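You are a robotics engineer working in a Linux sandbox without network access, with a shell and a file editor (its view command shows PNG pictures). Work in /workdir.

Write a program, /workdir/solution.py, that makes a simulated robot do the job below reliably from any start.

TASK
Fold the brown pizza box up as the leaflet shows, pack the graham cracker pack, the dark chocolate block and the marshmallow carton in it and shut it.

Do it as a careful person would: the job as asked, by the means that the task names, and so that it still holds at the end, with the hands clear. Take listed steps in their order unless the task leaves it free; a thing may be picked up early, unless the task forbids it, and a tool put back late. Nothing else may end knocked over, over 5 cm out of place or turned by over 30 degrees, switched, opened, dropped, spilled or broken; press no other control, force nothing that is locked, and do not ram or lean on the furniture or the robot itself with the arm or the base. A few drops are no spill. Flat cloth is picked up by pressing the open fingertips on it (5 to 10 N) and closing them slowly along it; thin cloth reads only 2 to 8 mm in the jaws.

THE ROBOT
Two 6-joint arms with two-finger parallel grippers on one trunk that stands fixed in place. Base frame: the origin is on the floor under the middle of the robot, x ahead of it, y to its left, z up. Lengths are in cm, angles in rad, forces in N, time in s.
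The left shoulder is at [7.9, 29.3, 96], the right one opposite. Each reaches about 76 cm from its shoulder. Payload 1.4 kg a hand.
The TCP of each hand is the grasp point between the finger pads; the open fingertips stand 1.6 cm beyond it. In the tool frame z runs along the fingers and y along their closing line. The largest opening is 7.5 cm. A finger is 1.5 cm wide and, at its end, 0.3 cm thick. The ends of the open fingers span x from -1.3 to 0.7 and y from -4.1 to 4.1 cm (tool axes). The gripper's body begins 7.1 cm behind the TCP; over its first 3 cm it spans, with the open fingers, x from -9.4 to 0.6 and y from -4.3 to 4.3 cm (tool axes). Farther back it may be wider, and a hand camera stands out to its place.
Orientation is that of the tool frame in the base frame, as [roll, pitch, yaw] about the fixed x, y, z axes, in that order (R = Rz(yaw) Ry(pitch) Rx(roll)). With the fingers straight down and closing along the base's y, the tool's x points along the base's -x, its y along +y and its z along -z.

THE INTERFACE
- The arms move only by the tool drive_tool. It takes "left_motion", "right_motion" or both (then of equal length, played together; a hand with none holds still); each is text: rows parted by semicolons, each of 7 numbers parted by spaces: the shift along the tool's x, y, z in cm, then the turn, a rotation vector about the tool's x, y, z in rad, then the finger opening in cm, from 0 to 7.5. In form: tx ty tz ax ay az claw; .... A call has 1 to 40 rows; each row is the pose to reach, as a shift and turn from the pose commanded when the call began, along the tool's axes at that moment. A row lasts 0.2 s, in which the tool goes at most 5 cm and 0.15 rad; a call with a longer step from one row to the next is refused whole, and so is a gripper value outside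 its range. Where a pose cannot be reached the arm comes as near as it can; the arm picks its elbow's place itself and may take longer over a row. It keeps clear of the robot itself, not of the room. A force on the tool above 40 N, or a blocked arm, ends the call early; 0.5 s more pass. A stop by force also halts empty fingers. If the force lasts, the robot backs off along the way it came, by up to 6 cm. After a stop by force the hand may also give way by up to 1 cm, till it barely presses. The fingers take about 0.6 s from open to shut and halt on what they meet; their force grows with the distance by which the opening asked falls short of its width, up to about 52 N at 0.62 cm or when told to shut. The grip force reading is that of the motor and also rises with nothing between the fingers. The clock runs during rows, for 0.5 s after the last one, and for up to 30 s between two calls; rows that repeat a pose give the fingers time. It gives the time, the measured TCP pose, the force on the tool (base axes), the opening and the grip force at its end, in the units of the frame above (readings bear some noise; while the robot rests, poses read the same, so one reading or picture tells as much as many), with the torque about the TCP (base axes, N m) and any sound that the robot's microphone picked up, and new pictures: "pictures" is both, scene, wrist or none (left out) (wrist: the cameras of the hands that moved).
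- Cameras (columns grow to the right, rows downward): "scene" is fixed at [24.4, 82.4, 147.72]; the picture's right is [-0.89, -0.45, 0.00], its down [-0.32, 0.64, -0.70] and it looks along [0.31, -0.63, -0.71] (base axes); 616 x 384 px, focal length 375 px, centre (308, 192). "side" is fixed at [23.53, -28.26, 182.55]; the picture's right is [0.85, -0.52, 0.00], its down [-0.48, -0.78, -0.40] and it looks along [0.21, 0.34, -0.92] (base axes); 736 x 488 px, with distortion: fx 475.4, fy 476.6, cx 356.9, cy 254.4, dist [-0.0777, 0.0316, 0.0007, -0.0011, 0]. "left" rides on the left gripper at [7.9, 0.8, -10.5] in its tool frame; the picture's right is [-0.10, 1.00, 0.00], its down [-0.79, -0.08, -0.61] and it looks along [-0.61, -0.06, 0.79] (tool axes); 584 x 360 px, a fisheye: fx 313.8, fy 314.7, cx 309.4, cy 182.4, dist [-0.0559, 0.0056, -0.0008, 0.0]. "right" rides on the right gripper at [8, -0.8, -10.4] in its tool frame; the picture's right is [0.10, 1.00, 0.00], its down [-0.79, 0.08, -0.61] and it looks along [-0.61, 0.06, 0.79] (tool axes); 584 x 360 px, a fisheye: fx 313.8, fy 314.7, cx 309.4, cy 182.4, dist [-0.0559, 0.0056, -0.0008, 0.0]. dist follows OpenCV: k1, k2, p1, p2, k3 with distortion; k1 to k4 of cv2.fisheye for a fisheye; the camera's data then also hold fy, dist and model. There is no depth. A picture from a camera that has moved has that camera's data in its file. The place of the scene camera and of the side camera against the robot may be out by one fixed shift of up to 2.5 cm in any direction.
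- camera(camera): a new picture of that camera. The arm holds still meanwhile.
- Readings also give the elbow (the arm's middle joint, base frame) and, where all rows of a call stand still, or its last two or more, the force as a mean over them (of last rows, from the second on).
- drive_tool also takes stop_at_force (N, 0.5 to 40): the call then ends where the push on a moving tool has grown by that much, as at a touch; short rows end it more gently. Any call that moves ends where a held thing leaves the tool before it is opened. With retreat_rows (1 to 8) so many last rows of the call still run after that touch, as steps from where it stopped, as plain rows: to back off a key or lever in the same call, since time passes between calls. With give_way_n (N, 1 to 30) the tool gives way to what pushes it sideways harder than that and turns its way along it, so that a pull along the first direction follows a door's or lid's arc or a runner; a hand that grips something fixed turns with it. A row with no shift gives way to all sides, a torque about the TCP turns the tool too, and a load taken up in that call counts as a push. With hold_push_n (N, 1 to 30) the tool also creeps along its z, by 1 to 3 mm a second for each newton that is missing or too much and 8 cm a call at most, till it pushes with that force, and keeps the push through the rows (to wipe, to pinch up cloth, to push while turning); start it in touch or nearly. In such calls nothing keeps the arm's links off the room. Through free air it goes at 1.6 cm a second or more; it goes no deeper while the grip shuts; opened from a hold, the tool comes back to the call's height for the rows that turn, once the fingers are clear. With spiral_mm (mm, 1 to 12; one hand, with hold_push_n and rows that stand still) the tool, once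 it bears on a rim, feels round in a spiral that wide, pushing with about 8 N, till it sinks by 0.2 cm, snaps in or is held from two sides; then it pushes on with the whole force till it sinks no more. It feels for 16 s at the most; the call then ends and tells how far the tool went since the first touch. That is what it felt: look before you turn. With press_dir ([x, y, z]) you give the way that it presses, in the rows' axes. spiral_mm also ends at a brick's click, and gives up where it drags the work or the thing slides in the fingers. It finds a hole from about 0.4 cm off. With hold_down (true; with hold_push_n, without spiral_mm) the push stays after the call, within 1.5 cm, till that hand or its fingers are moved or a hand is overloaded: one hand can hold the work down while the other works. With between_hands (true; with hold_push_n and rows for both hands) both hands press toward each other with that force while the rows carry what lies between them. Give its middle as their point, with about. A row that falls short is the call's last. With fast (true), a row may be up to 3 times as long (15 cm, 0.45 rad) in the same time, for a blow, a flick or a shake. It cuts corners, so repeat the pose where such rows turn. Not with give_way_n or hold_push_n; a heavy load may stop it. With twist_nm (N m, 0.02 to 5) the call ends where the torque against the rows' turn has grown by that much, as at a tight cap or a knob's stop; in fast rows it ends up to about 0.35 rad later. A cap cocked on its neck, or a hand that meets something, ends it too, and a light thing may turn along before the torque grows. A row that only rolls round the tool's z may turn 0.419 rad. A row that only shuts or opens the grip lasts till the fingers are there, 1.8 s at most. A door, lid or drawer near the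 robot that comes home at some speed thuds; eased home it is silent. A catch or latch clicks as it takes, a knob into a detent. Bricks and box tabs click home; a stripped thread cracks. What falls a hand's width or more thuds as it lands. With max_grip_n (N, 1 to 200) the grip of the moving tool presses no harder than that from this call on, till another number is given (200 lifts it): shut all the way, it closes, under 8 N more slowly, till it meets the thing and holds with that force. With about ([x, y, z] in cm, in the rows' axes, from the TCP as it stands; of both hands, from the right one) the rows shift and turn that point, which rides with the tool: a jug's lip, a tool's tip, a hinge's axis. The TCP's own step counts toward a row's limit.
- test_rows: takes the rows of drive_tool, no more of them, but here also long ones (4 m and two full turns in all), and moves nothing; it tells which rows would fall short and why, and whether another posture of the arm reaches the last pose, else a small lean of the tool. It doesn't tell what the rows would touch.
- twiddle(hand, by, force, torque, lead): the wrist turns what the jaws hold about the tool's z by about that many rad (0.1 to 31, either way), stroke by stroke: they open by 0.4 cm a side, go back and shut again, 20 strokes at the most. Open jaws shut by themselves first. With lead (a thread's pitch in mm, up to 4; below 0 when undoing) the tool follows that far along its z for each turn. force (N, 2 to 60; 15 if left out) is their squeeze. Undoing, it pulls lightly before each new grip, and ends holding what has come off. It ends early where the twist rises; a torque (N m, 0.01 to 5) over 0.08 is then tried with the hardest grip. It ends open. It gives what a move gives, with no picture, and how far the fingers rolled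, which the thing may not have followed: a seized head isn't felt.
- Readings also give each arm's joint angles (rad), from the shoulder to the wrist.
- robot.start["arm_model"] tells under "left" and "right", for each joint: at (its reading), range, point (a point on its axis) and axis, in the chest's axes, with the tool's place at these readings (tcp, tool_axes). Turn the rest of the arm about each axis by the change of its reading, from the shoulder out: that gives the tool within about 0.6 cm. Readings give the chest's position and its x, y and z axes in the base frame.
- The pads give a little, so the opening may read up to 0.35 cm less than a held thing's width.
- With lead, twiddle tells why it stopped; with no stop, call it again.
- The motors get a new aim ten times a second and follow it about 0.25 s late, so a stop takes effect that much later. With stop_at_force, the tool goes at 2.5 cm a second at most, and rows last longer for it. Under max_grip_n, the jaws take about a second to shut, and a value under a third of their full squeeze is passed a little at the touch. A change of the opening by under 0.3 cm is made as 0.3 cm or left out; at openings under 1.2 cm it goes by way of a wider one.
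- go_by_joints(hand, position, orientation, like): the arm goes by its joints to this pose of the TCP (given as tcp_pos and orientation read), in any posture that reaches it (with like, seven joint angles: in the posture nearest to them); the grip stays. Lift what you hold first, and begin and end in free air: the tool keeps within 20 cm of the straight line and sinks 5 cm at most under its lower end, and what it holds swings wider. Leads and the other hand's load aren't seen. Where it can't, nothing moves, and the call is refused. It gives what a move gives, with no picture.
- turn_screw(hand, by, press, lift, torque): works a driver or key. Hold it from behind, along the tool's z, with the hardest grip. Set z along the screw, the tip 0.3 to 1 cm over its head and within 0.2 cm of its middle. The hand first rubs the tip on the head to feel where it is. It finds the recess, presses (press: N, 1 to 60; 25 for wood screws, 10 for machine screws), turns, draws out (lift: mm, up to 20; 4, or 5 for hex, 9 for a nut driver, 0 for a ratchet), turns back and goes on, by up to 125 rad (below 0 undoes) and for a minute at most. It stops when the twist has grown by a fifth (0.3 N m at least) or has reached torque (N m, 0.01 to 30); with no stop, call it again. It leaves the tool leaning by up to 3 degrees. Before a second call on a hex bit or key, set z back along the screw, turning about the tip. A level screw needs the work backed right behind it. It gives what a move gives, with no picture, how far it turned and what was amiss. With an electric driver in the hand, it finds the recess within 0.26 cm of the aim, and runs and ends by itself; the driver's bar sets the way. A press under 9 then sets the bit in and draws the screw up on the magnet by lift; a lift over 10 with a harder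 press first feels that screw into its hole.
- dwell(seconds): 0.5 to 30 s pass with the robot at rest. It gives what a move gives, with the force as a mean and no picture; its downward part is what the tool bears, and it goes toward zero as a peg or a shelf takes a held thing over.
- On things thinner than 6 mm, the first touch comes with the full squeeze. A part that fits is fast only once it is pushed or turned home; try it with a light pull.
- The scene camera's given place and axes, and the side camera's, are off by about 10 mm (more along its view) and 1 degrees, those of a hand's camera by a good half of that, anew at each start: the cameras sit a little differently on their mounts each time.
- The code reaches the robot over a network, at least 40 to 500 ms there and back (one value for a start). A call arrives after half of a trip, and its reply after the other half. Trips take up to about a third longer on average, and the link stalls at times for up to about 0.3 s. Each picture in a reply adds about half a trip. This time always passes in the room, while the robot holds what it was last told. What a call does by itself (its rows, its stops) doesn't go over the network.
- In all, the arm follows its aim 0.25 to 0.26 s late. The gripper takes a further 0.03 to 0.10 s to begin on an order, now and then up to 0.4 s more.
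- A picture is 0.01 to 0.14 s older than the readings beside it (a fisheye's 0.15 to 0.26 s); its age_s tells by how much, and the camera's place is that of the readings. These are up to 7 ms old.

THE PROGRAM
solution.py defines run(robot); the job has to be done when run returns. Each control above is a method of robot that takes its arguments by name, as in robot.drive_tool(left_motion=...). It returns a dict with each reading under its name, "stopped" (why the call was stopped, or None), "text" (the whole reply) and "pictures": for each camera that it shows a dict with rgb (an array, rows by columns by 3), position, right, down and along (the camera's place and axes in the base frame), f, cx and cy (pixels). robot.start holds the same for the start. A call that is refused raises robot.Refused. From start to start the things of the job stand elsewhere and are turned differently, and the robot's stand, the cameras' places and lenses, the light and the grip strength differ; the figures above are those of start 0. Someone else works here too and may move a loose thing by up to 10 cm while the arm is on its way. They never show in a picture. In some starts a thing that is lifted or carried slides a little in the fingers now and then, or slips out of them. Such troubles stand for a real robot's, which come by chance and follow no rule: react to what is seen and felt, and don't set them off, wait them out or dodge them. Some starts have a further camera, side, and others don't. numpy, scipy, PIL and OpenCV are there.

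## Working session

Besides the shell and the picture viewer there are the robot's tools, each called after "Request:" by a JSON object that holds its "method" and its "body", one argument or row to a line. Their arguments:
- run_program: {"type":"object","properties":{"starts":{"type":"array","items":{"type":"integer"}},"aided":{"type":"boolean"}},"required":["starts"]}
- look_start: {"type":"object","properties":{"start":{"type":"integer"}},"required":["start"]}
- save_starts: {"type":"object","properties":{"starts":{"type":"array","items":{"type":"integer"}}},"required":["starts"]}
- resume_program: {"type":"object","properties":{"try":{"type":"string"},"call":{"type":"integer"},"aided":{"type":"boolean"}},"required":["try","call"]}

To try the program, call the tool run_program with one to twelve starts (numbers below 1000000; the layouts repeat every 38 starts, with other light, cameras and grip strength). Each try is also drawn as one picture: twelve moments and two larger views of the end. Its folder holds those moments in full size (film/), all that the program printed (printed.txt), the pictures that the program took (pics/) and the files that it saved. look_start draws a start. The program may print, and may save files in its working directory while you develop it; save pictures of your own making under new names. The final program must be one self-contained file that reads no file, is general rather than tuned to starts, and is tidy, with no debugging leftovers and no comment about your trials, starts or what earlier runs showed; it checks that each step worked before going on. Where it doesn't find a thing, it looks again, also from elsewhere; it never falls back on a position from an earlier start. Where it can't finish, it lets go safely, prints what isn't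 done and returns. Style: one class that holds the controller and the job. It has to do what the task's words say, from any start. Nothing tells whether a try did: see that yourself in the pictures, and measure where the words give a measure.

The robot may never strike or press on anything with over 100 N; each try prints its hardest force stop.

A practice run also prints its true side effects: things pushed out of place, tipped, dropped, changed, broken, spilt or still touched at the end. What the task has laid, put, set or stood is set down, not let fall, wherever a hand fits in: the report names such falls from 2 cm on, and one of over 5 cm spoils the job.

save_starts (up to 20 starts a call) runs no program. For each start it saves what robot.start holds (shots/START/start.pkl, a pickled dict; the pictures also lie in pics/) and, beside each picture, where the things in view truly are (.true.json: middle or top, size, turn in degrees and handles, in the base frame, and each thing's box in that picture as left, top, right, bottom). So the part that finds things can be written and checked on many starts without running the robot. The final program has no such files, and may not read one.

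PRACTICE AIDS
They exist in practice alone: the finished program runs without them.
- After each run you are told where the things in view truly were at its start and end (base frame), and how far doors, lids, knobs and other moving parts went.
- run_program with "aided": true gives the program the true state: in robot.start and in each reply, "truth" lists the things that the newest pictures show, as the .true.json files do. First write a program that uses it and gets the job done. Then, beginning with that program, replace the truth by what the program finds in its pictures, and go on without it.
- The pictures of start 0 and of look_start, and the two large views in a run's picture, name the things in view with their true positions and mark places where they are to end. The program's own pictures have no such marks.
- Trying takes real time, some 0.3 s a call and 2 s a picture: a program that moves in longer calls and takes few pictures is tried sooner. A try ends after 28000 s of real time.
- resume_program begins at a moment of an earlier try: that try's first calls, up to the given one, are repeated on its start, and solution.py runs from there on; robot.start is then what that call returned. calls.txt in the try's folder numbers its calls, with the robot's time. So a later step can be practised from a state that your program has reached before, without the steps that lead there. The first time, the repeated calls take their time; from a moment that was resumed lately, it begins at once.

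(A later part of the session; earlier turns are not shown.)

```bash
cd /workdir; cat src/k_job.py
```

```text
    # ------------------------------------------------------------ making room

    def course(self, thing, goal, shares):
        """Rotations and shifts, in the box's frame, that take a thing these shares of its way to a goal."""
        start, (origin, Rb) = self.value(thing), self.box_frame()
        middle, way = (np.r_[start[:2], self.table] - origin) @ Rb, np.r_[(goal - start)[:2], 0] @ Rb
        spins = turn(2, np.multiply(shares, goal[2] - start[2]))
        return spins, middle - spins @ middle + np.outer(shares, way)

    def way_is_clear(self, thing, goal, carried=False):
        """Tells if a thing can slide to a goal, or at least lie there, well on the table and without coming near anything else."""
        (R, t), (plate, local, _), (origin, Rb) = self.plates(thing), RIMS[thing], self.box_frame()
        spins, shifts = self.course(thing, goal, [1] if carried else np.linspace(0, 1, 8))
        weight, inside, room = (6 * Y, 4, 2) if thing == 'box' else (self.snack_pose(thing)[0], 8, 3)
        points = np.r_[[weight], ((apply(R[plate], local) + t[plate])[::2] - origin) @ Rb]
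        points = (points @ np.swapaxes(spins, 1, 2) + shifts[:, None]) @ Rb.T + origin
        blocks = {**self.things, **({} if thing == 'box' else self.panel_blocks(self.folds, 0))}
        gaps = (distance_to_block(points, block).min(1) for name, block in blocks.items() if name != thing and name not in self.packed)
        return outside(self.top, points[-1, 0]) < -inside and all(gap.min() > (room if carried else min(gap[0] - .1, 2)) for gap in gaps)

    def handles(self, thing):
        return [side for side in LIFT_HOLDS if thing == 'box' and self.folds[side] > 50]

    def plan_slide(self, thing, goal):
        """Chooses how to slide a thing: the box by a raised side if it has one, else under pressing fingertips."""
        walls = self.handles(thing)
        if walls:
            wall, place, pitch, finger = grid(range(len(walls)), (0, -4, 4), range(-40, 41, 10), (1, -1))
            out = np.array([PANELS[side][1] for side in walls])[wall.astype(int)]
            tips, gap = 8.75 * out + np.outer(place, Y) + 3 * Z, 3.5
            R, cost = straddling(out.T, 0, 2, pitch, finger), (pitch / 45) ** 2 + (place / 8) ** 2
        else:
            skew, pitch = grid(range(0, 360, 10), range(-20, 61, 5))
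            spot, gap = CARD * Z if thing == 'box' else self.snack_pose(thing)[0] + PLATES[thing][1] * Z, 1.5
            tips, R, cost = np.tile(spot, (len(skew), 1)), straddling(Y, skew, 0, pitch, 1), (pitch / 40) ** 2
        (spin,), (shift,) = self.course(thing, goal, [1])
        ends = tips @ spin.T + shift if walls else tips + SLIP * shift
        path = np.stack([tips + 7 * Z, tips, ends, ends + 7 * Z], 1)
        states = [self.folds] * 2 + [dict.fromkeys(PANELS, 0.) if thing == 'box' else self.folds] * 2
        options = []
        for hand in HANDS:
            numbers, costs, _ = self.postures(hand, path, np.stack([R, R, spin @ R, spin @ R], 1), gap, cost, states, [thing, *walls], -8 * Z, best=1, stepwise=True)
            options += [(cost, goal, hand, tips[i], R[i], gap, walls and walls[int(wall[i])]) for i, cost in zip(numbers, costs)]
        return self.cheapest(options)

    def slide(self, thing, goal, hand, tip, R, gap, wall):
        spins, shifts = self.course(thing, goal, np.linspace(0, 1, 7))
        if wall:
            angle = self.folds[wall]
            self.take_wall(hand, wall, tip, R, 0)
            self.move(hand, apply(spins, tip) + shifts + .1 * Z, spins @ R, 0, speed=1.5)
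            self.assume(thing, goal, (1, 1, .05))
            self.assume(wall, angle, 3)
            return self.leave_wall(hand, tip, R)
        tip, press = tip + lowest(R, gap) * Z, 12 if thing == 'box' else 6
        tips = tip + SLIP * shifts
        self.park(OTHER[hand])
        self.hover(hand, tip + 7 * Z, R, gap, thing=thing)
        self.touch(hand, tip, R, gap)
        self.move(hand, tip, R, gap, -press * Z, speed=1)
        self.move(hand, tips, R, gap, press * (.4 * unit(tips[-1] - tips[0]) - Z), speed=1.2)
        self.move(hand, [tips[-1], tips[-1] + 7 * Z], R, gap, speed=1.5)
        self.assume(thing, goal, (1, 1, .05))

    def plan_shift(self, thing, goal):
        """Chooses between carrying and sliding a thing to a goal; gives the cost, the action and its choice."""
        if thing in SNACKS and self.way_is_clear(thing, goal, True):
            (middle, axes), ((spin,), (shift,)) = self.snack_pose(thing), self.course(thing, goal, [1])
            cost, *choice = self.plan_carry(thing, spin @ axes, (spin @ middle + shift) * [1, 1, 0] + np.outer([3, 0], Z))
            if cost < COLLIDING:
                return cost, self.carry, *choice
        if (self.handles(thing) or goal[2] == self.value(thing)[2]) and self.way_is_clear(thing, goal):
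            cost, *choice = self.plan_slide(thing, goal)
            return cost, self.slide, *choice
        return np.inf,

    def better_place(self, thing, planner, ideal, cost):
        """How to get a thing to a place at which a plan is easier, near the ideal one and the present one; or None."""
        start, scale = self.value(thing), np.array([4, 8, .25] if thing == 'box' else [6, 6, 1])
        yaws = np.arange(-.6, .91, .15) if self.handles(thing) else [start[2]] + [0] * (thing in SNACKS)
        goals = np.transpose(grid(np.arange(30, 55 if thing == 'box' else 63, 2), np.arange(-43, 29, 3), yaws))
        goals = goals[np.argsort(length((goals - ideal) / scale) + .4 * length((goals - start) / scale) + self.chance.random(len(goals)) / 2)]
        best, tried = (min(cost - 3, HOPELESS), None), 0
        for goal in goals:
            effort, *shift = self.plan_shift(thing, goal)
            if effort < COLLIDING:
                self.state[SLOTS[thing]] = goal
                best = self.cheapest([best, (planner()[0], shift)])
                self.state[SLOTS[thing]] = start
                tried += 1
            if best[1] and best[0] < EASY - 2 + tried / 3 or tried > (12 if best[0] < COLLIDING - 2 and thing == 'box' else 150):
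                break
        return best[1]

    def arrange(self, thing, planner, ideal):
        """Gives a planner's choice, after shifting the thing to a better place if need be."""
        cost, *choice = planner()
        for shifts in range(5):
            shift = cost > EASY + 3 * shifts and self.better_place(thing, planner, ideal, cost)
            if not shift:
                break
            self.attempt(shift[0], thing, *shift[1:])
            self.tried.clear()
            if thing == 'box':
                self.observe([{side: self.folds[side] for side in self.handles(thing)}])
            else:
                self.seek(thing, self.overview())
            cost, *choice = planner()
        if cost >= HOPELESS:
            raise RuntimeError(f'the hands cannot get at the {thing}')
        return choice

    # ------------------------------------------------------------ the job

    def attempt(self, action, *arguments):
        try:
            action(*arguments)
        except RuntimeError as trouble:
            print(f'Starting this step afresh, as {trouble}.')
            self.release()

    def fold(self, *steps):
        """Takes steps till the last one is seen to have worked, each time the first whose crease is not bent enough.

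        A step is: its crease, the least angle, the angles that it usually leaves, its planner and action, and a good place for the box.
        """
        tries = np.zeros(len(steps))
        while True:
            wanting = [self.folds[name] < least * (1 - .025 * count) for (name, least, *_), count in zip(steps, tries)]
            if not wanting[-1]:
                return
            number = max((k + 1 for k in range(len(steps)) if not wanting[k]), default=0)
            name, _, hoped, planner, action, ideal = steps[number]
            tries[number] += 1
            if tries[number] == 1:
                self.tried.clear()
            if tries[number] > 5:
                raise RuntimeError(f'the {name} does not stay folded')
            choice = self.arrange('box', lambda: planner(name), ideal)
            before = {crease: self.folds[crease] for crease in hoped}
            self.attempt(action, name, *choice)
            self.observe([hoped, before, {crease: (hoped[crease] + before[crease]) / 2 for crease in hoped}])

    def lock(self, *steps):
        """Folds the front wall by these steps, and presses it down till its tabs are heard to click."""
        for _ in range(4):
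            self.fold(*steps)
            if not self.locked:
                self.attempt(self.seat_tabs, 'wall top', *self.arrange('box', lambda: self.plan_seat('wall top'), STATION))
                self.observe([{name: self.folds[name] for name in FRONT}, steps[-2][2]])
            if self.locked:
                return
        print('The tabs of the inner wall were not heard to click.')

    def plan_stow(self, name):
        """The cost of a snack's place: for packing it from there, and for lying where the box is to be folded."""
        place, (middle, R, half) = self.box, self.things[name]
        self.state[SLOTS['box']] = PACKING_STATION
        cost = self.plan_pack(name)[0]
        self.state[SLOTS['box']] = place
        return min(cost, HOPELESS) + 12 * (middle[1] + np.abs(R[1]) @ half > STATION[1] - 23),

    def stow(self):
        for name in 2 * sorted(SNACKS, key=lambda name: self.value(name)[1]):
            with suppress(RuntimeError):
                self.arrange(name, lambda: self.plan_stow(name), STORE)

    def chores(self):
        """What the job consists of, in the order of the leaflet."""

        def start(name):
            return name, 7, {name: 15}, self.plan_start, self.start_flap, STATION

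        def lift(side):
            return start(side), (side, 58, {side: 74}, self.plan_raise, self.raise_flap, STATION)

        def crease(side):
            ears = {name: -14 for name in PANELS if PANELS[name][0] == side}
            return *lift(side), (side, 83, {side: 88, **ears}, self.plan_crease, self.crease, STATION)

        def ear(name):
            return f'folding the {name}', self.fold, (name, 70, {name: 88, PANELS[name][0]: 88}, self.plan_ear, self.fold_ear, STATION)

        def twist(name, least, angle, ideal):
            return f'folding the {name}', self.fold, (name, least, {**dict(zip(LID, (32, 4, -6))), name: angle}, self.plan_twist, self.twist, ideal)

        return [('finding the things', self.survey),
                ('making room', self.stow),
                *((f'raising the {side}', self.fold, *lift(side)) for side in LIFT_HOLDS),
                *((f'creasing the {side}', self.fold, *crease(side)) for side in LIFT_HOLDS),
                ('loosening the inner wall', self.fold, start('inner wall')),
                ear('near front ear'), ear('far front ear'),
                ('locking the front wall', self.lock, start('inner wall'),
                 ('front wall', 30, dict(zip(FRONT, (46, 8, 16))), self.plan_front, self.roll_front, STATION),
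                 ('inner wall', 80, dict(zip(FRONT, (90, 80, 98))), self.plan_lock, self.lock_front, STATION)),
                ear('near back ear'), ear('far back ear'),
                ('raising the back wall', self.fold, start('lid flap'), ('back wall', 22, dict(zip(LID, (37, 9, 2))), self.plan_lid, self.raise_lid, STATION)),
                twist('near wing', 83, 90, (44, 8, .1)), twist('far wing', 83, 90, (45, 7, .6)), twist('lid flap', 50, 66, (44, 8, .2)),
                ('setting the box to be packed', self.arrange, 'box', lambda: self.plan_shut('lid'), PACKING_STATION),
                *((f'packing the {name}', self.pack_snack, name) for name in SNACKS),
                ('checking what is packed', self.check_packing),
                ('shutting the lid', self.fold, ('lid', 86, dict(zip(LID, (89, 92, 87))), self.plan_shut, self.shut_lid, PACKING_STATION))]

    def work(self):
        chores = self.chores()
        try:
            for what, action, *arguments in chores:
                if what not in self.finished:
                    action(*arguments)
                    self.finished.add(what)
        except RuntimeError as trouble:
            print(f'Giving up, as {trouble}. Not done: {", ".join(what for what, *_ in chores if what not in self.finished)}.')
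            self.release()
        for hand in self.parked:
            with suppress(RuntimeError):
                self.park(hand)


def run(robot):
    BoxJob(robot).work()
```

```bash
cd /workdir; cat src/b_view.py
```

```text
# ---------------------------------------------------------------- pictures

LEAFLET_SLOPE, LEAFLET_HALF = 1.1, np.array([21, 9.7, 13.3])
# the flat, convex plates of each thing: outlines and half thickness
PLATES = {'box': ([outline for *_, outline in PANELS.values()], CARD / 2), 'leaflet': ([rectangle(21, 0, 29.7)], .1),
          **{name: ([rectangle(half[0], -half[1], half[1])], half[2]) for name, (half, _) in SNACKS.items()}}
# hues in degrees and least saturation
COLOURS = {'box': (-8, 16, .25), 'dark chocolate block': (65, 140, .15), 'marshmallow carton': (-75, -14, .15), 'graham cracker pack': (15, 45, .45)}
# the mix of red, green and blue that falls at a thing's edge, but not at a shadow's
TINTS = {'dark chocolate block': (-.9, 1.6, -.7), 'marshmallow carton': (1, -1.2, .3), **dict.fromkeys(('box', 'leaflet', 'graham cracker pack'), (1, 0, -.8))}
# everything that is estimated from pictures, and how well it is known at first
ARM_ERRORS = [.05] * 6 + [1] * 3 + [.02] * 3 + [.7] * 3 + [.02] * 3
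UNKNOWNS = {'left': ARM_ERRORS, 'right': ARM_ERRORS, 'scene': [2] * 3 + [.02] * 3, 'side': [2] * 3 + [.02] * 3, 'shake': [.06] * 3 + [.003] * 3, 'table': [3],
            **dict.fromkeys(PLATES, [0] * 3), **dict.fromkeys(PANELS, [0])}
SLOTS = {name: np.arange(end - len(errors), end) for (name, errors), end in zip(UNKNOWNS.items(), np.cumsum([*map(len, UNKNOWNS.values())]))}


def rim_samples(outlines, step=.6):
    """Evenly spaced points round plates: the plate's number, the point and the way out."""
    samples = []
    for number, outline in enumerate(outlines):
        for a, b in zip(outline, np.roll(outline, -1, 0)):
            count, along = int(length(b - a) / step), unit(b - a)
            samples += [(number, (*(a + t * (b - a)), 0), (along[1], -along[0], 0)) for t in (np.arange(count) + .5) / max(count, 1)]
    return [np.array(column) for column in zip(*samples)]


RIMS = {thing: rim_samples(outlines) for thing, (outlines, _) in PLATES.items()}


def pose_of(picture):
    """A camera's place and axes as its picture tells them."""
    return np.array(picture['position']), Rotation.from_matrix(np.array([picture[axis] for axis in ('right', 'down', 'along')]).T).as_matrix()


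def pixels(picture, points):
    """Where points of a camera's frame appear; those behind it land far outside."""
    x, y, z = np.moveaxis(points, -1, 0)
    k, r = picture.get('dist', [0] * 5), np.hypot(x, y) + 1e-9
    angle = np.arctan2(r, z)
    if picture.get('model') == 'fisheye':
        scale = angle * np.polyval([*k[3::-1], 1], angle ** 2) / r
        u, v = x * scale, y * scale
    else:
        u, v = x / r * np.tan(np.minimum(angle, 1)), y / r * np.tan(np.minimum(angle, 1))
        square = u * u + v * v
        scale = np.polyval([k[4], k[1], k[0], 1], square)
        u, v = u * scale + 2 * k[2] * u * v + k[3] * (square + 2 * u * u), v * scale + k[2] * (square + 2 * v * v) + 2 * k[3] * u * v
    return np.stack([picture['cx'] + picture['f'] * u, picture['cy'] + picture.get('fy', picture['f']) * v], -1)


def sample(image, uv):
    """An image's values at the nearest pixels, zero beyond its border."""
    u, v = np.moveaxis(np.rint(uv).astype(int), -1, 0)
    return image[v.clip(0, image.shape[0] - 1), u.clip(0, image.shape[1] - 1)] * ((u >= 0) & (u < image.shape[1]) & (v >= 0) & (v < image.shape[0]))


def colour_maps(rgb):
    """Sorts a picture's pixels by colour. For each thing: 1 where it has that colour, -1 on what may lie round it, else 0."""
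    smooth = cv2.GaussianBlur(rgb.astype(np.float32), (0, 0), .8)
    red, green, blue = np.moveaxis(np.log(smooth + 6), -1, 0)
    red = np.where(smooth[..., 0] > 246, np.maximum(red, green + .58 * np.minimum(green - blue, .4)), red)
    warm, lush, light = red - blue, green - (red + blue) / 2, smooth.mean(-1)
    bluish = (warm < -.06) & (np.abs(lush - .06) < .09) & (light > 45)
    if bluish.mean() > .04:
        warm, lush = warm - np.clip(np.median(warm[bluish]) + .26, -.15, .15), lush - np.median(lush[bluish]) + .06
    table = (warm < -.11) & (np.abs(lush - .055) < .085) & (light > 22)
    hue, saturation = np.degrees(np.arctan2(lush, warm)), np.hypot(lush, warm)
    maps = {thing: (hue > low) & (hue < high) & (saturation > least) & (light > 18) & ~table for thing, (low, high, least) in COLOURS.items()}
    maps['leaflet'] = (saturation < .22) & (warm > -.05) & (light > 110)
    card = maps['box'] = maps['box'] & ~maps['graham cracker pack']
    maps = {thing: np.float32(own) - (table | card & (light < 180) if thing in SNACKS else table) for thing, own in maps.items()}
    steps = np.minimum(1, cv2.morphologyEx(np.log(light + 6), cv2.MORPH_GRADIENT, np.ones((3, 3))) / .22)
    return {**maps, 'table': table, 'smooth': smooth, 'edges': steps * cv2.dilate(np.uint8(card), np.ones((3, 3)))}


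def find_edges(picture, thing, uv, normals, widths):
    """How far along each normal a thing's colour gives way to the table's; nan where it does not within the width."""
    steps = np.arange(-widths.max() - 5, widths.max() + 5.1, .5)
    spots = (uv[:, None] + steps[:, None] * normals[:, None]).astype(np.float32)
    profiles = cv2.remap(picture['smooth'], spots, None, cv2.INTER_LINEAR)
    own, k = sample(picture[thing], spots), np.arange(10, len(steps) - 10)
    inner = (own[:, k - 5] > 0) | (own[:, k - 8] > 0) if thing in COLOURS else own[:, k - 7] > 0
    valid = inner & (own[:, k - 7] >= 0) & (own[:, k + 6] < 0) & (own[:, k + 10] < 0) & (np.abs(steps[k]) <= widths[:, None])
    tint = profiles @ np.float32(TINTS[thing])
    fall = (tint[:, k - 2] - tint[:, k + 2]) * valid
    best, rows = fall.argmax(1).clip(1, len(k) - 2), np.arange(len(uv))
    before, peak, after = (fall[rows, best + i] for i in (-1, 0, 1))
    offsets = steps[k][best] + .25 * np.clip((before - after) / np.minimum(before - 2 * peak + after, -1e-6), -1, 1)
    return np.where((peak > 3) & (before > 0) & (after > 0), offsets, np.nan)


def find_fingertip(image, guess, reach=40):
    """The top of the dark finger that rises into a window round a pixel."""
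    u, v = np.rint(guess).astype(int)
    window = cv2.resize(image[v - reach:v + reach + 14, u - reach:u + reach], None, fx=4, fy=4, interpolation=cv2.INTER_CUBIC)
    _, dark = cv2.threshold(np.uint8(45 * np.log(window.clip(0, 255) + 20)), 0, 1, cv2.THRESH_OTSU + cv2.THRESH_BINARY_INV)
    count, labels, stats, _ = cv2.connectedComponentsWithStats(dark)
    rising = [k for k in range(1, count) if stats[k, 1] + stats[k, 3] == len(window) and 4 < stats[k, 1] < len(window) - 40]
    if not rising:
        return np.full(2, np.nan)
    finger = labels == max(rising, key=lambda k: stats[k, 4])
    top = np.argmax(finger.sum(1) >= 8)
    return (np.array([np.flatnonzero(finger[top + 6]).mean(), top]) + .5) / 4 - .5 + [u - reach, v - reach]
```

```bash
cd /workdir; cat src/d_see.py
```

```text
    # ------------------------------------------------------------ seeing

    def value(self, name):
        return self.state[SLOTS[name]]

    def assume(self, name, value=None, doubt=0.):
        """Sets an unknown, or keeps its value, and forgets how well it was known."""
        slots = SLOTS[name]
        if value is not None:
            self.state[slots] = value
        self.spread[slots], self.spread[:, slots] = 0, 0
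        self.spread[slots, slots] = np.square(doubt)

    def estimates(self):
        return self.state.copy(), self.spread.copy()

    def plates(self, thing):
        """R and t of each plate of a thing, in the room."""
        x, y, yaw = self.value(thing)
        if thing == 'box':
            R, t = map(np.array, zip(*panel_frames(self.folds).values()))
        elif thing == 'leaflet':
            R, t = turn(0, LEAFLET_SLOPE)[None], -LEAFLET_HALF[1] * Y[None]
        else:
            R, t = np.eye(3)[None], (PLATES[thing][1] + CARD * (thing in self.packed)) * Z[None]
        return turn(2, yaw) @ R, t @ turn(2, yaw).T + (x, y, self.table)

    def picture(self, camera):
        self.cameras[camera] = self.develop(camera, self.call('camera', camera=camera)['pictures'][camera])
        return self.cameras[camera]

    def overview(self):
        """New pictures of the fixed cameras, with the arms out of their way."""
        self.park(*HANDS)
        return [self.picture(camera) for camera in self.fixed]

    def develop(self, camera, picture):
        picture = {**picture, **colour_maps(picture['rgb']), 'name': camera, 'pose': pose_of(picture)}
        if camera in HANDS:
            (offset, mount), (position, axes) = self.mounts[camera], picture['pose']
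            picture['joints'] = self.bent(camera, inverse(camera, position - axes @ mount.T @ offset, axes @ mount.T))
        border = np.linspace(self.top, np.roll(self.top, -1, 0), 20, axis=1).reshape(-1, 2)
        border = self.project(picture, np.c_[border, np.full(len(border), self.table)]).astype(np.int32)
        picture['box'] *= cv2.fillPoly(np.uint8(picture['table']), [border], 1)
        return picture

    def camera_pose(self, picture):
        name, errors, shake = picture['name'], self.value(picture['name']), self.value('shake')
        if name in HANDS:
            (p, R, *_), (Rm, tm), (offset, mount) = chain(name, picture['joints'] + errors[:6]), self.mounting(name), self.mounts[name]
            position, axes = Rm @ (p + R @ (offset + errors[12:15])) + tm, Rm @ R @ rotation(errors[15:]) @ mount
        else:
            position, axes = picture['pose'][0] + errors[:3], picture['pose'][1] @ rotation(errors[3:])
        return position + shake[:3], axes @ rotation(shake[3:])

    def project(self, picture, points):
        position, axes = self.camera_pose(picture)
        return pixels(picture, (points - position) @ axes)

    def over_table(self, picture, points):
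        """Which points a camera sees against the table's top."""
        eye = self.camera_pose(picture)[0]
        return outside(self.top, eye + (points - eye) * (self.table - eye[2]) / np.minimum(points[:, 2:] - eye[2], -.1)) < -1

    def silhouette(self, picture, thing):
        """Points of a thing's outline in a picture: their plates' numbers, places on these, in the room, and the way out."""
        (outlines, half), (plate, local, out), (R, t) = PLATES[thing], RIMS[thing], self.plates(thing)
        eye, out, normal = self.camera_pose(picture)[0], apply(R[plate], out), R[plate, :, 2]
        rays = apply(R[plate], local) + t[plate] - eye
        side = np.sign((rays * normal).sum(1) * (rays * out).sum(1))[:, None]
        local, rays = local - side * half * Z, rays - side * half * normal
        away = unit(np.cross(np.cross(normal, out), rays))
        away *= np.sign((away * (out - side * normal)).sum(1))[:, None]
        free = sample(np.ones(picture['table'].shape, bool), self.project(picture, eye + rays))
        for outline, Rp, tp in zip(outlines, R, t):
            start, way = (eye - tp) @ Rp, (rays + .55 * away) @ Rp
            for face in (-half, half):
                free &= outside(outline, start + (face - start[2]) / (way[:, 2:] + 1e-9) * way) > .05
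        return plate[free], local[free], eye + rays[free], away[free]

    def shadow(self, picture, thing):
        """The pixels that a thing covers, and its rims' points in the picture and in the room."""
        (R, t), (plate, local, _) = self.plates(thing), RIMS[thing]
        points = apply(R[plate], local) + t[plate]
        uv, mask = self.project(picture, points), np.zeros(picture['table'].shape, np.uint8)
        for outline in np.split(np.rint(8 * uv).astype(np.int32), np.flatnonzero(np.diff(plate)) + 1):
            cv2.fillPoly(mask, [outline], 1, shift=3)
        return mask, uv, points

    def slopes(self, function, slots):
        """The derivatives of a function of the estimates."""
        first, columns = function(), []
        for slot in slots:
            self.state[slot] += 1e-4
            columns.append((function() - first) / 1e-4)
            self.state[slot] -= 1e-4
        return np.stack(columns, -1)

    def correct(self, before, slots, slopes, misses, noise, scale):
        """A robust Kalman step from the earlier estimates, with misses measured at the present ones."""
        (state, spread), known = before, np.isfinite(misses)
        slopes, left = slopes[known], misses[known]
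        misses = left + slopes @ (self.state - state)[slots]
        for loosening in (9, 3, 1, 1):
            weighted = slopes.T / (noise ** 2 * (1 + (left / scale / loosening) ** 2))
            gain = spread[:, slots] @ np.linalg.inv(np.eye(len(slots)) + weighted @ slopes @ spread[np.ix_(slots, slots)])
            step = gain @ weighted @ misses
            left = misses - slopes @ step[slots]
        spread = spread - gain @ weighted @ slopes @ spread[slots]
        self.state, self.spread = state + step, (spread + spread.T) / 2

    def fit(self, picture, thing, shake=1):
        """Brings the estimates in line with a thing's outline; gives the number of points that agree, below zero if it is not there."""
        self.assume('shake', 0, np.multiply(UNKNOWNS['shake'], shake if thing == 'box' else 2))
        before = self.estimates()
        slots = np.concatenate([SLOTS[name] for name in ('shake', thing, *((picture['name'], 'table', *PANELS) if thing == 'box' else ()))])
        slots, widest = slots[self.spread[slots, slots] > 0], None
        while widest is None or widest > 3:
            plate, local, points, away = self.silhouette(picture, thing)
            if len(plate) < 6:
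                self.state, self.spread = before
                return 0
            uv = self.project(picture, points)
            along = unit(self.project(picture, points + .01 * np.cross(away, unit(points - self.camera_pose(picture)[0]))) - uv)
            normals = along[:, ::-1] * [1, -1]
            normals *= np.sign((normals * (self.project(picture, points + .01 * away) - uv)).sum(1))[:, None]

            def outward():
                R, t = self.plates(thing)
                return (self.project(picture, apply(R[plate], local) + t[plate]) * normals).sum(1)

            slopes = self.slopes(outward, slots)
            widths = np.clip(3 * np.sqrt((slopes @ before[1][np.ix_(slots, slots)] * slopes).sum(1)), 3, 60)
            widest = max(widths.max(), 6) if widest is None else max(widest / 2, 3)
            misses = find_edges(picture, thing, uv, normals, np.minimum(widths + 2, widest))
            self.correct(before, slots, slopes, misses, max(1, widest / 6) * np.sqrt(1 + len(plate) / 60), max(1, widest / 5))
        mask, margin = self.shadow(picture, thing)[0], (4 + .25 * picture['f'] / length(points - self.camera_pose(picture)[0]))[:, None] * normals
        missing = sample((picture[thing] < 0) & (cv2.erode(mask, np.ones((5, 5))) > 0), uv - margin)
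        spilling = sample((picture[thing] > 0) & (mask == 0) & (picture['smooth'][..., 1] > 45), uv + margin) & self.over_table(picture, points)
        agree, deny = (np.abs(misses) < 2).sum(), (missing | spilling & (thing != 'leaflet')).sum()
        if agree < 6 or deny > .4 * agree:
            self.state, self.spread = before
            return -deny if deny > 8 else 0
        self.assume('shake', 0)
        return agree

    def fit_fingers(self, hand, pictures):
        """The open fingertips, which stay dark while the ground behind them changes, tell how a hand's camera is mounted."""
        image, half = np.quantile([picture['smooth'].max(-1) for picture in pictures], .7, axis=0), 3.9
        slots, (offset, mount) = SLOTS[hand][12:], self.mounts[hand]

        def corners():
            errors = self.value(hand)
            return pixels(pictures[0], (np.array([(.7, -half, 1.6), (.7, half, 1.6)]) - offset - errors[12:15]) @ rotation(errors[15:]) @ mount)

        misses = np.array([find_fingertip(image, uv) - uv for uv in corners()]).ravel()
        slopes = self.slopes(corners, slots).reshape(4, -1)
        expected = 4 * np.eye(4) + slopes @ self.spread[np.ix_(slots, slots)] @ slopes.T
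        if misses @ np.linalg.solve(expected, misses) < 20:
            self.correct((self.state, self.spread), slots, slopes, misses, 1.5, np.sqrt(np.diag(expected)))

    def search(self, thing, pictures, poses, step):
        """Puts a thing at the one of many poses at which its colour best fills its outline, on bare table; gives the score."""
        origin, yaw, scores = np.r_[self.value(thing)[:2], 0], self.value(thing)[2], np.zeros(len(poses))
        (plate, local, out), (R, t) = RIMS[thing], self.plates(thing)
        for picture in pictures:
            if thing == 'box' and max(self.folds.values()) > 5:
                points, away = self.silhouette(picture, thing)[2:]
            else:
                free = np.all([outside(outline, local + out) > .3 for outline in PLATES[thing][0]], 0)
                points, away = (apply(R[plate], local) + t[plate])[free], apply(R[plate], out)[free]
            every, evidence = max(1, len(points) // 30), cv2.blur(picture[thing], (3, 3))
            for offset, weight in ((-.8 * step, 1), (1.4 * step, -1)):
                marks = (points + offset * away - origin)[::every] @ turn(2, yaw)
                for part in np.array_split(np.arange(len(poses)), len(poses) // 5000 + 1):
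                    moved = marks @ np.swapaxes(turn(2, poses[part, 2]), 1, 2) + (poses[part] * [1, 1, 0])[:, None]
                    scores[part] += weight * sample(evidence, self.project(picture, moved)).sum(1) / max(len(marks), 30) / 2
        self.assume(thing, poses[scores.argmax()], (step, step, .1))
        return scores.max()

    def coverage(self, pictures):
        """The area of card in the pictures that the box covers, less the table that it would hide, and the edges that its rims meet."""
        total = 0
        for picture in pictures:
            mask, uv, points = self.shadow(picture, 'box')
            total += cv2.mean(picture['box'], mask)[0] * cv2.countNonZero(mask) * (1.2 * (picture['pose'][0][2] - self.table) / picture['f']) ** 2
            total += (sample(picture['edges'], uv) - .4) @ np.clip(2 * (points[:, 2] - self.table - 1.5), 0, 2)
        return total

    def align(self, pictures, names):
        """Climbs to the place, and the angles of these creases, at which the box covers its card best; gives the coverage, less a toll for straying."""
        units, best, guess = np.eye(len(self.state)), self.coverage(pictures), self.state
        bends = {name: 8 * units[SLOTS[name][0]] for name in names if width_of(name) > 1}
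        bends = [*bends.values(), *(bends[a] - bends[b] for a, b in combinations(bends, 2) if {a, b} <= set(FRONT) or {a, b} <= set(LID))]
        for steps, margin in (((2,), 2), ((.75, 1.5, 2.25, 3), 4), ((1,), 1), ((.75, 1.5), 3), ((.4,), .4)):
            last = -np.inf
            while best > last:
                last = best
                for way in bends + list(units[SLOTS['box']] * np.c_[[1, 1, .05]]) * (len(steps) == 1):
                    first = self.state
                    for step in np.outer(steps, (1, -1)).ravel():
                        kept, self.state = self.state, first + step * way
                        covered = self.coverage(pictures) - np.square((self.state - guess) / 12).sum()
                        best, self.state = (covered, self.state) if covered > best + margin else (best, kept)
        return best

    def find(self, thing, pictures, near=None):
        """Searches for a thing round its last place, or on the whole table, and fits it; tells if it is there."""
        before, step = self.estimates(), 1 if thing in SNACKS or near else 2
        if near:
            poses = self.value(thing) + np.transpose(grid(*[np.arange(-near, near + .1)] * 2, np.radians(np.arange(-42, 43, 6))))
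        else:
            yaws = np.arange(0, 180, 10) if thing in SNACKS else np.arange(-180, 180, 6)
            spots = np.transpose(grid(np.arange(14, 95, step), np.arange(-60, 60, step)))
            seen = [sample(cv2.dilate(picture[thing], np.ones((5, 5))), self.project(picture, np.c_[spots, np.full(len(spots), self.table + 1)])) > 0 for picture in pictures]
            spots = spots[np.any(seen, 0)]
            poses = np.c_[np.repeat(spots, len(yaws), 0), np.tile(np.radians(yaws), len(spots))]
        if len(poses) and self.search(thing, pictures, poses, step) > .5 and self.confirm(thing, pictures):
            return True
        self.state, self.spread = before
        return False

    def confirm(self, thing, pictures):
        """Fits a thing in each picture; tells if enough of its outline agrees."""
        counts = np.array([self.fit(picture, thing) for picture in pictures])
        return counts.clip(0).sum() > max(12, -2 * counts.clip(None, 0).sum())

    def find_table(self, pictures):
        """The outline of the table's top: round the largest stretch of its colour."""
        xs, ys = np.arange(17., 110), np.arange(-70., 70)
        cells = np.transpose(grid(xs, ys, self.table))
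        bare = np.any([sample(picture['table'], self.project(picture, cells)) for picture in pictures], 0)
        bare = cv2.morphologyEx(bare.reshape(len(xs), -1).astype(np.uint8), cv2.MORPH_OPEN, np.ones((3, 3)))
        _, labels, stats, _ = cv2.connectedComponentsWithStats(bare)
        if stats[1:, 4].max(initial=0) < 500:
            raise RuntimeError('the table is not to be seen')
        bare = np.isin(labels, np.flatnonzero(stats[1:, 4] > stats[1:, 4].max() / 6) + 1)
        bare[:int(np.quantile(bare.argmax(0)[bare.any(0)], .25))] = False
        corners = cells[bare.ravel(), :2]
        self.top = corners[ConvexHull(corners).vertices]

    def viewpoints(self, hand, target, distances=(26, 42), count=500):
        """Free postures in which a hand's camera sees a point of the room just over the fingers."""
        lean, toward, camera, distance = self.chance.uniform((0, 0, 0, distances[0]), (50, 360, 360, distances[1]), (count, 4)).T
        R, (offset, mount) = leaning(lean, toward, camera), self.mounts[hand]
        p = target - apply(R, offset + distance[:, None] * (mount[:, 2] - .25 * mount[:, 1]))
        q = inverse(hand, p, R) - self.value(hand)[:6]
        q = q[(slack(q) > .2) & (p[:, 2] > self.table + 11) & ((p[:, 0] < 48) | ('leaflet' in self.found))]
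        return q[self.room(self.balls(hand, q, 7.5)) > 3.5]

    def view_from(self, hand, ranked):
        """Takes a picture from the first of these postures that the arm gets to; gives a list with it, or an empty one."""
        self.park(OTHER[hand])
        for q in ranked[:4]:
            with suppress(RuntimeError):
                self.travel(hand, q, self.gap[hand])
                return [self.picture(hand)]
        return []

    def lookouts(self, hand, names):
        """Postures from which a hand's camera tells most about the box's place and these creases, the best first."""
        (R, t), moved = self.plates('box'), []
        for slot, step in [*zip(SLOTS['box'], (.3, .3, .02)), *((SLOTS[name], 5) for name in names)]:
            self.state[slot] += step
            moved.append(self.plates('box'))
            self.state[slot] -= step
        middles = [R[k] @ np.r_[PANELS[name][3].mean(0), 0] + t[k] for k, name in enumerate(PANELS) if name in ('base', 'back wall', *names)]

        def worth(q):
            picture = {**self.cameras[hand], 'joints': q}
            plate, local, points, away = self.silhouette(picture, 'box')
            u, v = (self.project(picture, points) - (picture['cx'], picture['cy'])).T
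            scale = (self.over_table(picture, points) & (v < .8 * np.abs(u) - 50)) / length(points - self.camera_pose(picture)[0])
            return sum(np.log(1e-4 + np.square(((apply(Rm[plate], local) + tm[plate] - points) * away).sum(1) * scale).sum()) for Rm, tm in moved)

        return sorted(self.viewpoints(hand, np.mean(middles, 0))[:50], key=lambda q: .3 * length(q - self.joints(hand)) - worth(q))

    def seek(self, thing, pictures):
        """Finds a thing in these pictures, or else by looking over the table with the hands' cameras."""
        self.found.discard(thing)
        spots = [(x, y, self.table) for y in (-20, 10, 40, -45) for x in (55, 35)]
        while not (self.value(thing).any() and self.find(thing, pictures, 12) or self.find(thing, pictures)):
            if not spots:
                raise RuntimeError(f'the {thing} is not to be found')
            spot = spots.pop(0)
            hand = HANDS[spot[1] < 0]
            pictures = self.view_from(hand, self.viewpoints(hand, spot, (36, 48)))
        self.found |= {thing} - {'box'}

    def tour(self, hand):
        """Pictures of the flat blank from unlike postures of an arm."""
        pictures, seen, (origin, Rb) = [], [self.joints(hand)], self.box_frame()
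        self.gap[hand] = 7.5
        for along in (4, 14, -6, 20, 0, -12, 12, 4):
            postures = self.viewpoints(hand, origin + along * Rb[:, 1], (26, 36) if pictures else (38, 44))
            novelty = length((postures[:, None] - seen) * [2, 2, 2, 2, 2, .7]).min(1) * bool(pictures)
            pictures += self.view_from(hand, postures[np.argsort(.3 * length(postures - seen[-1]) - novelty)])
            seen.append(self.joints(hand))
        return pictures

    def calibrate(self, hand, pictures):
        """Learns how an arm and its camera differ from their readings, first roughly; tells if the pictures agree."""
        before = self.estimates()
        for shake in (8, 3, 1):
            rough, (self.state, self.spread) = self.value(hand), (before[0].copy(), before[1].copy())
            self.assume(hand, rough, ARM_ERRORS)
            self.fit_fingers(hand, pictures)
            agreeing = [self.fit(picture, 'box', shake) > 20 for picture in pictures]
        return np.mean(agreeing) > .7

    def survey(self):
        """Finds the table and all that lies on it, and calibrates the arms and cameras on the blank."""
        self.choose_parking()
        self.find_table(self.cameras.values())
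        pictures = self.overview()
        self.seek('box', pictures)
        with suppress(RuntimeError):
            self.seek('leaflet', pictures)
        for hand in HANDS:
            if not self.calibrate(hand, self.tour(hand)):
                self.assume(hand, 0, ARM_ERRORS)
                self.seek('box', self.overview())
                if not self.calibrate(hand, self.tour(hand)):
                    raise RuntimeError(f'the {hand} camera does not agree with the others')
        pictures = self.overview()
        self.find_table(pictures)
        for thing in ['box', *self.found, *SNACKS]:
            self.seek(thing, pictures)

    def measure(self, pictures, guesses):
        """Fits the box, with some creases near the one of the guesses that the pictures bear out best; tells if it is there."""
        place, results = self.box, []
        for guess in guesses:
            self.assume('box', place, (.5, .5, .03))
            for name in PANELS.keys() - self.locked.keys():
                self.assume(name, guess.get(name), 4 if name in guess else 2 * (self.folds[name] != 0))
            results.append((self.align(pictures, guess) - 4 * len(results), self.estimates()))
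        self.state, self.spread = max(results, key=lambda result: result[0])[1]
        return self.confirm('box', pictures)

    def observe(self, guesses=({},)):
        """Finds the box again, from all sides, and measures the creases that have been worked on; checks on the snacks too."""
        guesses = [{name: guess[name] for name in guess if name not in self.locked} for guess in guesses]
        for name, angle in guesses[0].items():
            self.assume(name, angle)
        before, pictures = self.estimates(), self.overview()
        overview = list(pictures)
        for attempt in range(3):
            if not self.measure(pictures, guesses) and attempt:
                self.seek('box', pictures)
            place = self.box
            for hand in HANDS:
                pictures += self.view_from(hand, self.lookouts(hand, guesses[0]))
            self.state, self.spread = before[0].copy(), before[1].copy()
            self.assume('box', place)
            if self.measure(pictures, guesses):
                break
            pictures = self.overview()
            guesses = [{**{name: angle for name, angle in self.folds.items() if angle > 5 and name not in self.locked}, **guess} for guess in guesses]
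        else:
            raise RuntimeError('the box does not look as it should')
        for name in [name for name in SNACKS if name in self.found - self.packed]:
            self.assume(name, doubt=(.5, .5, .05))
            if sum(self.fit(picture, name) for picture in overview) < 0:
                self.seek(name, overview)
```

```bash
cd /workdir; cat dev/aid.py; cat dev/last.sh; cat dev/ed.py; cat dev/rp.py; cat solution.py; ls runs | tail -15
```

```text
import sys,os,pickle,re,time,traceback,importlib
for k in('OMP_NUM_THREADS','OPENBLAS_NUM_THREADS'): os.environ[k]='1'
from full import *
np.set_printoptions(precision=1,suppress=True,linewidth=200)
TN={n:'brown pizza box '+n.replace('near','left').replace('far','right').replace('wing','lid wing') for n in PANELS}
AB={n:''.join(w[0] for w in n.split()) for n in [*PANELS,*SNACKS,'box','leaflet']};AB['far wing']='fW';AB['near wing']='nW'
class Aid(BoxJob):
    """the job, logged against the truth; can go on from a saved moment"""
    KEEP=('robot','saved','log','mv','until')
    def __init__(s,robot,run=None,n0=0,until=None,blind=False):
        s.log=open('log.txt','w',buffering=1);s.mv=open('moves.txt','w',buffering=1);s.saved={};s.until=until;s.robot=robot
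        if run:
            s.__dict__.update(pickle.load(open('/workdir/runs/%s/state%d.pkl'%(run,n0),'rb')))
            s.cameras={h:{**c,'table':np.zeros(c['shape'],bool)} for h,c in s.cameras.items()}
        else:
            s.nc=0;s.T={};s.TT={};s.take(robot.start)
            if blind: robot.start['pictures'].pop('side',0);s.say('NO SIDE CAMERA')
            BoxJob.__init__(s,robot)
        s.t0=time.time()
    def say(s,*a): print('#%d'%s.nc,*a,file=s.log);print('#%d'%s.nc,*a,file=s.mv)
    def take(s,r):
        for t in (r.get('truth') or []): s.T[t['name']]=t;s.TT[t['name']]=s.nc
    def call(s,control,**a):
        try: r=BoxJob.call(s,control,**a)
        finally: s.nc+=1
        for ln in r['text'].split('\n'):
            if not re.match(r'(time_s|(left|right)_(tcp|ori|wrist|moment|finger|gripper|joint|elbow)|chest|(left|right) joints allow|truth|taken|stops so far|(left|right)_mean)',ln) and ln.strip(): s.say('  >>',ln[:200])
        s.take(r);return r
    def save(s):
        d={k:v for k,v in s.__dict__.items() if k not in s.KEEP}
        d['cameras']={h:{**{k:v for k,v in c.items() if np.ndim(v) <2 or k=='pose'},'shape':c['table'].shape} if 0 else {**{k:v for k,v in c.items() if not(isinstance(v,np.ndarray) and v.size>100)},'shape':c['table'].shape} for h,c in s.cameras.items()}
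        d['readings']={k:v for k,v in s.readings.items() if k not in('pictures','truth')}
        pickle.dump(d,open('state%d.pkl'%s.nc,'wb'))
    def true(s):
        t=s.T.get('brown pizza box')
        if not t: return ''
        return '%.1f %.1f y%.0f t%.0f '%(*t['centre'][:2],t['yaw'],t['tilt'])+' '.join(f"{AB[n]}={s.T[TN[n]]['now']:.0f}" for n in PANELS if TN[n] in s.T and abs(s.T[TN[n]]['now'])>.5)
    def errs(s):
        t=s.T.get('brown pizza box')
        if not t: return 'est %s '%s.box+' '.join('%s=%.0f'%(AB[n],a) for n,a in s.folds.items() if a)
        o='e[%.1f %.1f %.1f]'%(*(s.box[:2]-t['centre'][:2]),np.degrees(s.box[2])-t['yaw'])
        o+=''.join(' %s%+.0f'%(AB[n],s.folds[n]-s.T[TN[n]]['now']) for n in PANELS if TN[n] in s.T and abs(s.folds[n]-s.T[TN[n]]['now'])>3)
        for n in SNACKS:
            if n in s.found and n in s.T:
                e=s.value(n)[:2]-s.T[n]['centre'][:2]-(s.box[:2]-t['centre'][:2]);a=(np.degrees(s.value(n)[2])-s.T[n]['yaw']+90)%180-90
                if length(e)>.8 or abs(a)>5: o+=' %s%s%.0f'%(AB[n],e,a)
        return o
    def drive(s,h,q,*a,**k):
        try: BoxJob.drive(s,h,q,*a,**k)
        finally:
            f=sys._getframe(1)
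            while f.f_code.co_name in('move','press','pinch','touch'): f=f.f_back
            at=sys._getframe(1).f_locals.get('at',TIP);at=np.reshape(at,(-1,3))[-1];want=sys._getframe(1).f_locals.get('tips')
            if f.f_code.co_name!='travel': print('#%d'%s.nc,h[0],f.f_code.co_name,'' if want is None else np.reshape(want,(-1,3))[-1],'at',s.tip(h,at)[0],'F',*np.round(s.readings[h+'_wrist_force']).astype(int),'g%.2f'%s.readings[h+'_finger_gap'],s.lag(h),'|',s.true(),file=s.mv)
    def lag(s,h):
        if h not in s.aim: return ''
        p,R=s.read_pose(h);d=length(p-s.aim[h][0]);return 'L%.0f/%.2f'%(d,length(rotvec(R.T@s.aim[h][1]))) if d>7 else ''
    def picture(s,c):
        p=BoxJob.picture(s,c);p['nc']=s.nc;print(s.nc,c,*p.get('joints',[]),file=open('taken.txt','a'));return p
    def hover(s,h,*a,**k):
        b=s.box
        try: BoxJob.hover(s,h,*a,**k)
        finally: print('#%d'%s.nc,h[0],'glance',s.lastfit,(s.box-b)*[1,1,57],s.errs(),file=s.mv)
    def fit(s,p,t,*a):
        s.lastfit=BoxJob.fit(s,p,t,*a);s.__dict__.setdefault('fits',[]).append(int(s.lastfit));return s.lastfit
    def observe(s,*a):
        s.fits=[]
        try: BoxJob.observe(s,*a)
        finally: s.say('  seen',s.errs(),s.fits if len(s.fits)>12 or min(s.fits,default=0)<0 else '','|',s.true());s.save()
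    def survey(s):
        s.fits=[]
        try: BoxJob.survey(s)
        finally: s.say('survey',s.errs(),'z%.2f'%s.table,s.fits[20:28],s.fits[44:],'|',s.true());s.save()
    def seek(s,n,p):
        try: BoxJob.seek(s,n,p)
        finally:
            if s.finished: t=s.T.get(n,{});s.say('  sought',AB[n],s.value(n),t.get('centre'),t.get('yaw'),t.get('tilt'))
    def locate(s,*N):
        s.fits=[]
        try: BoxJob.locate(s,*N);s.say('  located',*['%s%s%s t%s'%(AB[n],'' if n in s.packed else ' OUT',s.snack_pose(n)[0],s.T.get(n,{}).get('tilt')) for n in N],s.errs(),s.fits)
        finally: s.save()
    def arrange(s,t,planner,ideal):
        def p():
            r=planner();s.cost=r[0];return r
        return BoxJob.arrange(s,t,p,ideal)
    def attempt(s,action,*a):
        if s.until and s.until in action.__name__+' '+a[0]: raise KeyboardInterrupt
        s.say('%s %s'%(action.__name__,AB[a[0]]),*([a[1],a[2]] if action.__name__=='slide' else ['c%.0f'%getattr(s,'cost',0),a[1][0]]),'t=%.0f/%.0f'%(s.readings['time_s'],time.time()-s.t0))
        def run(*a):
            try: action(*a)
            except RuntimeError as e: s.say('  TROUBLE',e,[f.name+':%d'%f.lineno for f in traceback.extract_tb(e.__traceback__)[1:4]],'|',s.true());raise
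        BoxJob.attempt(s,run,*a)
    def go(s):
        try: s.work()
        except KeyboardInterrupt: pass
        except Exception: s.say(traceback.format_exc()[-900:])
        s.say('END t=%.0f/%.0f'%(s.readings['time_s'],time.time()-s.t0),len(s.finished),'|',s.true())
# usage: last.sh [run prefix] [file] [from] [to]
d=/workdir/runs/$1; python3 - $d/${2:-log}.txt ${3:-0} ${4:-99999} <<'P'
import sys,re
prev={}
for ln in open(sys.argv[1]):
    ln=ln.rstrip()
    if 'stops so far' in ln: continue
    if '|' in ln:
        a,b=ln.rsplit('|',1);w=b.split();cur={'box':' '.join(w[:4]),**dict(x.split('=') for x in w[4:])}
        ch=[(v if k=='box' else k+'='+v) for k,v in cur.items() if prev.get(k)!=v]+[k+'=0' for k in prev if k not in cur];prev=cur
        ln=a+'| '+' '.join(ch)
    m=re.match(r'#(\d+)',ln)
    if m and not int(sys.argv[2])<=int(m[1])<=int(sys.argv[3]): continue
    print(re.sub(r'\[ +','[',re.sub(r' +',' ',ln)).replace('-0.0','0').replace('. ',' ').replace('.]',']')[:230])
P
def sub(p,*pairs):
    p='/workdir/src/'+p+'.py';s=open(p).read()
    for a,b in zip(pairs[::2],pairs[1::2]):
        assert a in s,(p,a);s=s.replace(a,b)
    open(p,'w').write(s)
def cut(p,a,b,new):
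    p='/workdir/src/'+p+'.py';s=open(p).read();i=s.index(a);j=s.index(b,i) if b else len(s);open(p,'w').write(s[:i]+new+s[j:])
import sys,glob,json,os;sys.path.insert(0,'/workdir/dev')
from aid import *
from cam import start
def pics(b,run,lo,hi):
    d='/workdir/runs/'+run;b.aim={};o=[]
    F=[f for f in sorted(glob.glob(d+'/pics/*.png'),key=lambda f:int(os.path.basename(f).split('_')[0])) if '/000_' not in f]
    L=[l.split() for l in open(d+'/taken.txt')] if os.path.exists(d+'/taken.txt') else [[k+1,f[:-4].split('_')[-1]] for k,f in enumerate(F)]
    for f,l in zip(F[-len(L):],L):
        if lo<=int(l[0])<=hi:
            assert f.endswith(l[1]+'.png')
            p=json.load(open(f[:-3]+'json'));p['rgb']=cv2.imread(f)[...,::-1].copy();p={**b.develop(l[1],p),'nc':int(l[0])}
            if l[2:]: p['joints']=np.array(l[2:],float)
            o.append(p)
    return o
def restore(run,n):
    b=BoxJob.__new__(BoxJob);b.__dict__.update(pickle.load(open(glob.glob('/workdir/runs/%s/state%d.pkl'%(run,n))[0],'rb')));return b
def draw(b,p,things=('box',),maps=None,size=(584,360),crop=None):
    im=p['rgb'].copy()
    if maps: im=np.where(p[maps][...,None]>0,im,np.where(p[maps][...,None]<0,im*[.5,.5,1.2],im*[.3,.8,.3])).clip(0,255).astype(np.uint8)
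    k=1
    if crop:
        u,v=b.project(p,np.r_[b.value(things[0])[:2],b.table]).astype(int);w=int(crop*584/360);im=np.pad(im,((400,400),(400,400),(0,0)))[v+400-crop:v+400+crop,u+400-w:u+400+w];o=np.array([u-w,v-crop])
    else: o=0
    k=np.array(size)/im.shape[1::-1];im=cv2.resize(im,size,interpolation=cv2.INTER_AREA if k[0]<1 else cv2.INTER_CUBIC)
    for t in things:
        for u in b.project(p,b.silhouette(p,t)[2]): cv2.circle(im,tuple(int(x) for x in (u-o+.5)*k),1,(255,0,0),-1)
    cv2.putText(im,'%s %s'%(p.get('nc',''),p['name']),(3,14),0,.5,(255,255,0),1)
    return im
def sheet(ims,cols=3):
    ims=list(ims);ims+=[ims[0]*0]*(-len(ims)%cols)
    cv2.imwrite('/workdir/view/b.png',np.vstack([np.hstack(ims[i:i+cols]) for i in range(0,len(ims),cols)])[...,::-1])
def events(run):
    """(call, step before, true folds) of each observe"""
    d='/workdir/runs/'+run;o=[];step=''
    inv={v:k for k,v in AB.items()}
    for ln in open(d+'/log.txt'):
        w=ln.split()
        if ' t=' in ln and 'END' not in ln: step=w[1]+' '+w[2]
        if len(w)>1 and w[1]=='seen':
            T=dict.fromkeys(PANELS,0.)
            for x in ln.rsplit('|',1)[1].split()[4:]: k,v=x.split('=');T[[n for n in PANELS if AB[n]==k][0]]=float(v)
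            o.append((int(w[0][1:]),step,T))
    return o
import sys;sys.path.insert(0,'/workdir/dev')
from aid import *
def run(robot):
    x=[t for t in robot.start['truth'] if t['name']=='brown pizza box'][0]['centre']
    Aid(robot,blind=x[1]>24 or x[0]>48.5 and x[1]<10.5).go()
076_start1
076_start14
076_start15
077_start24
077_start3
077_start31
077_start4
081_start17
081_start22
081_start29
081_start31
081_start32
081_start36
081_start4
081_start5
```

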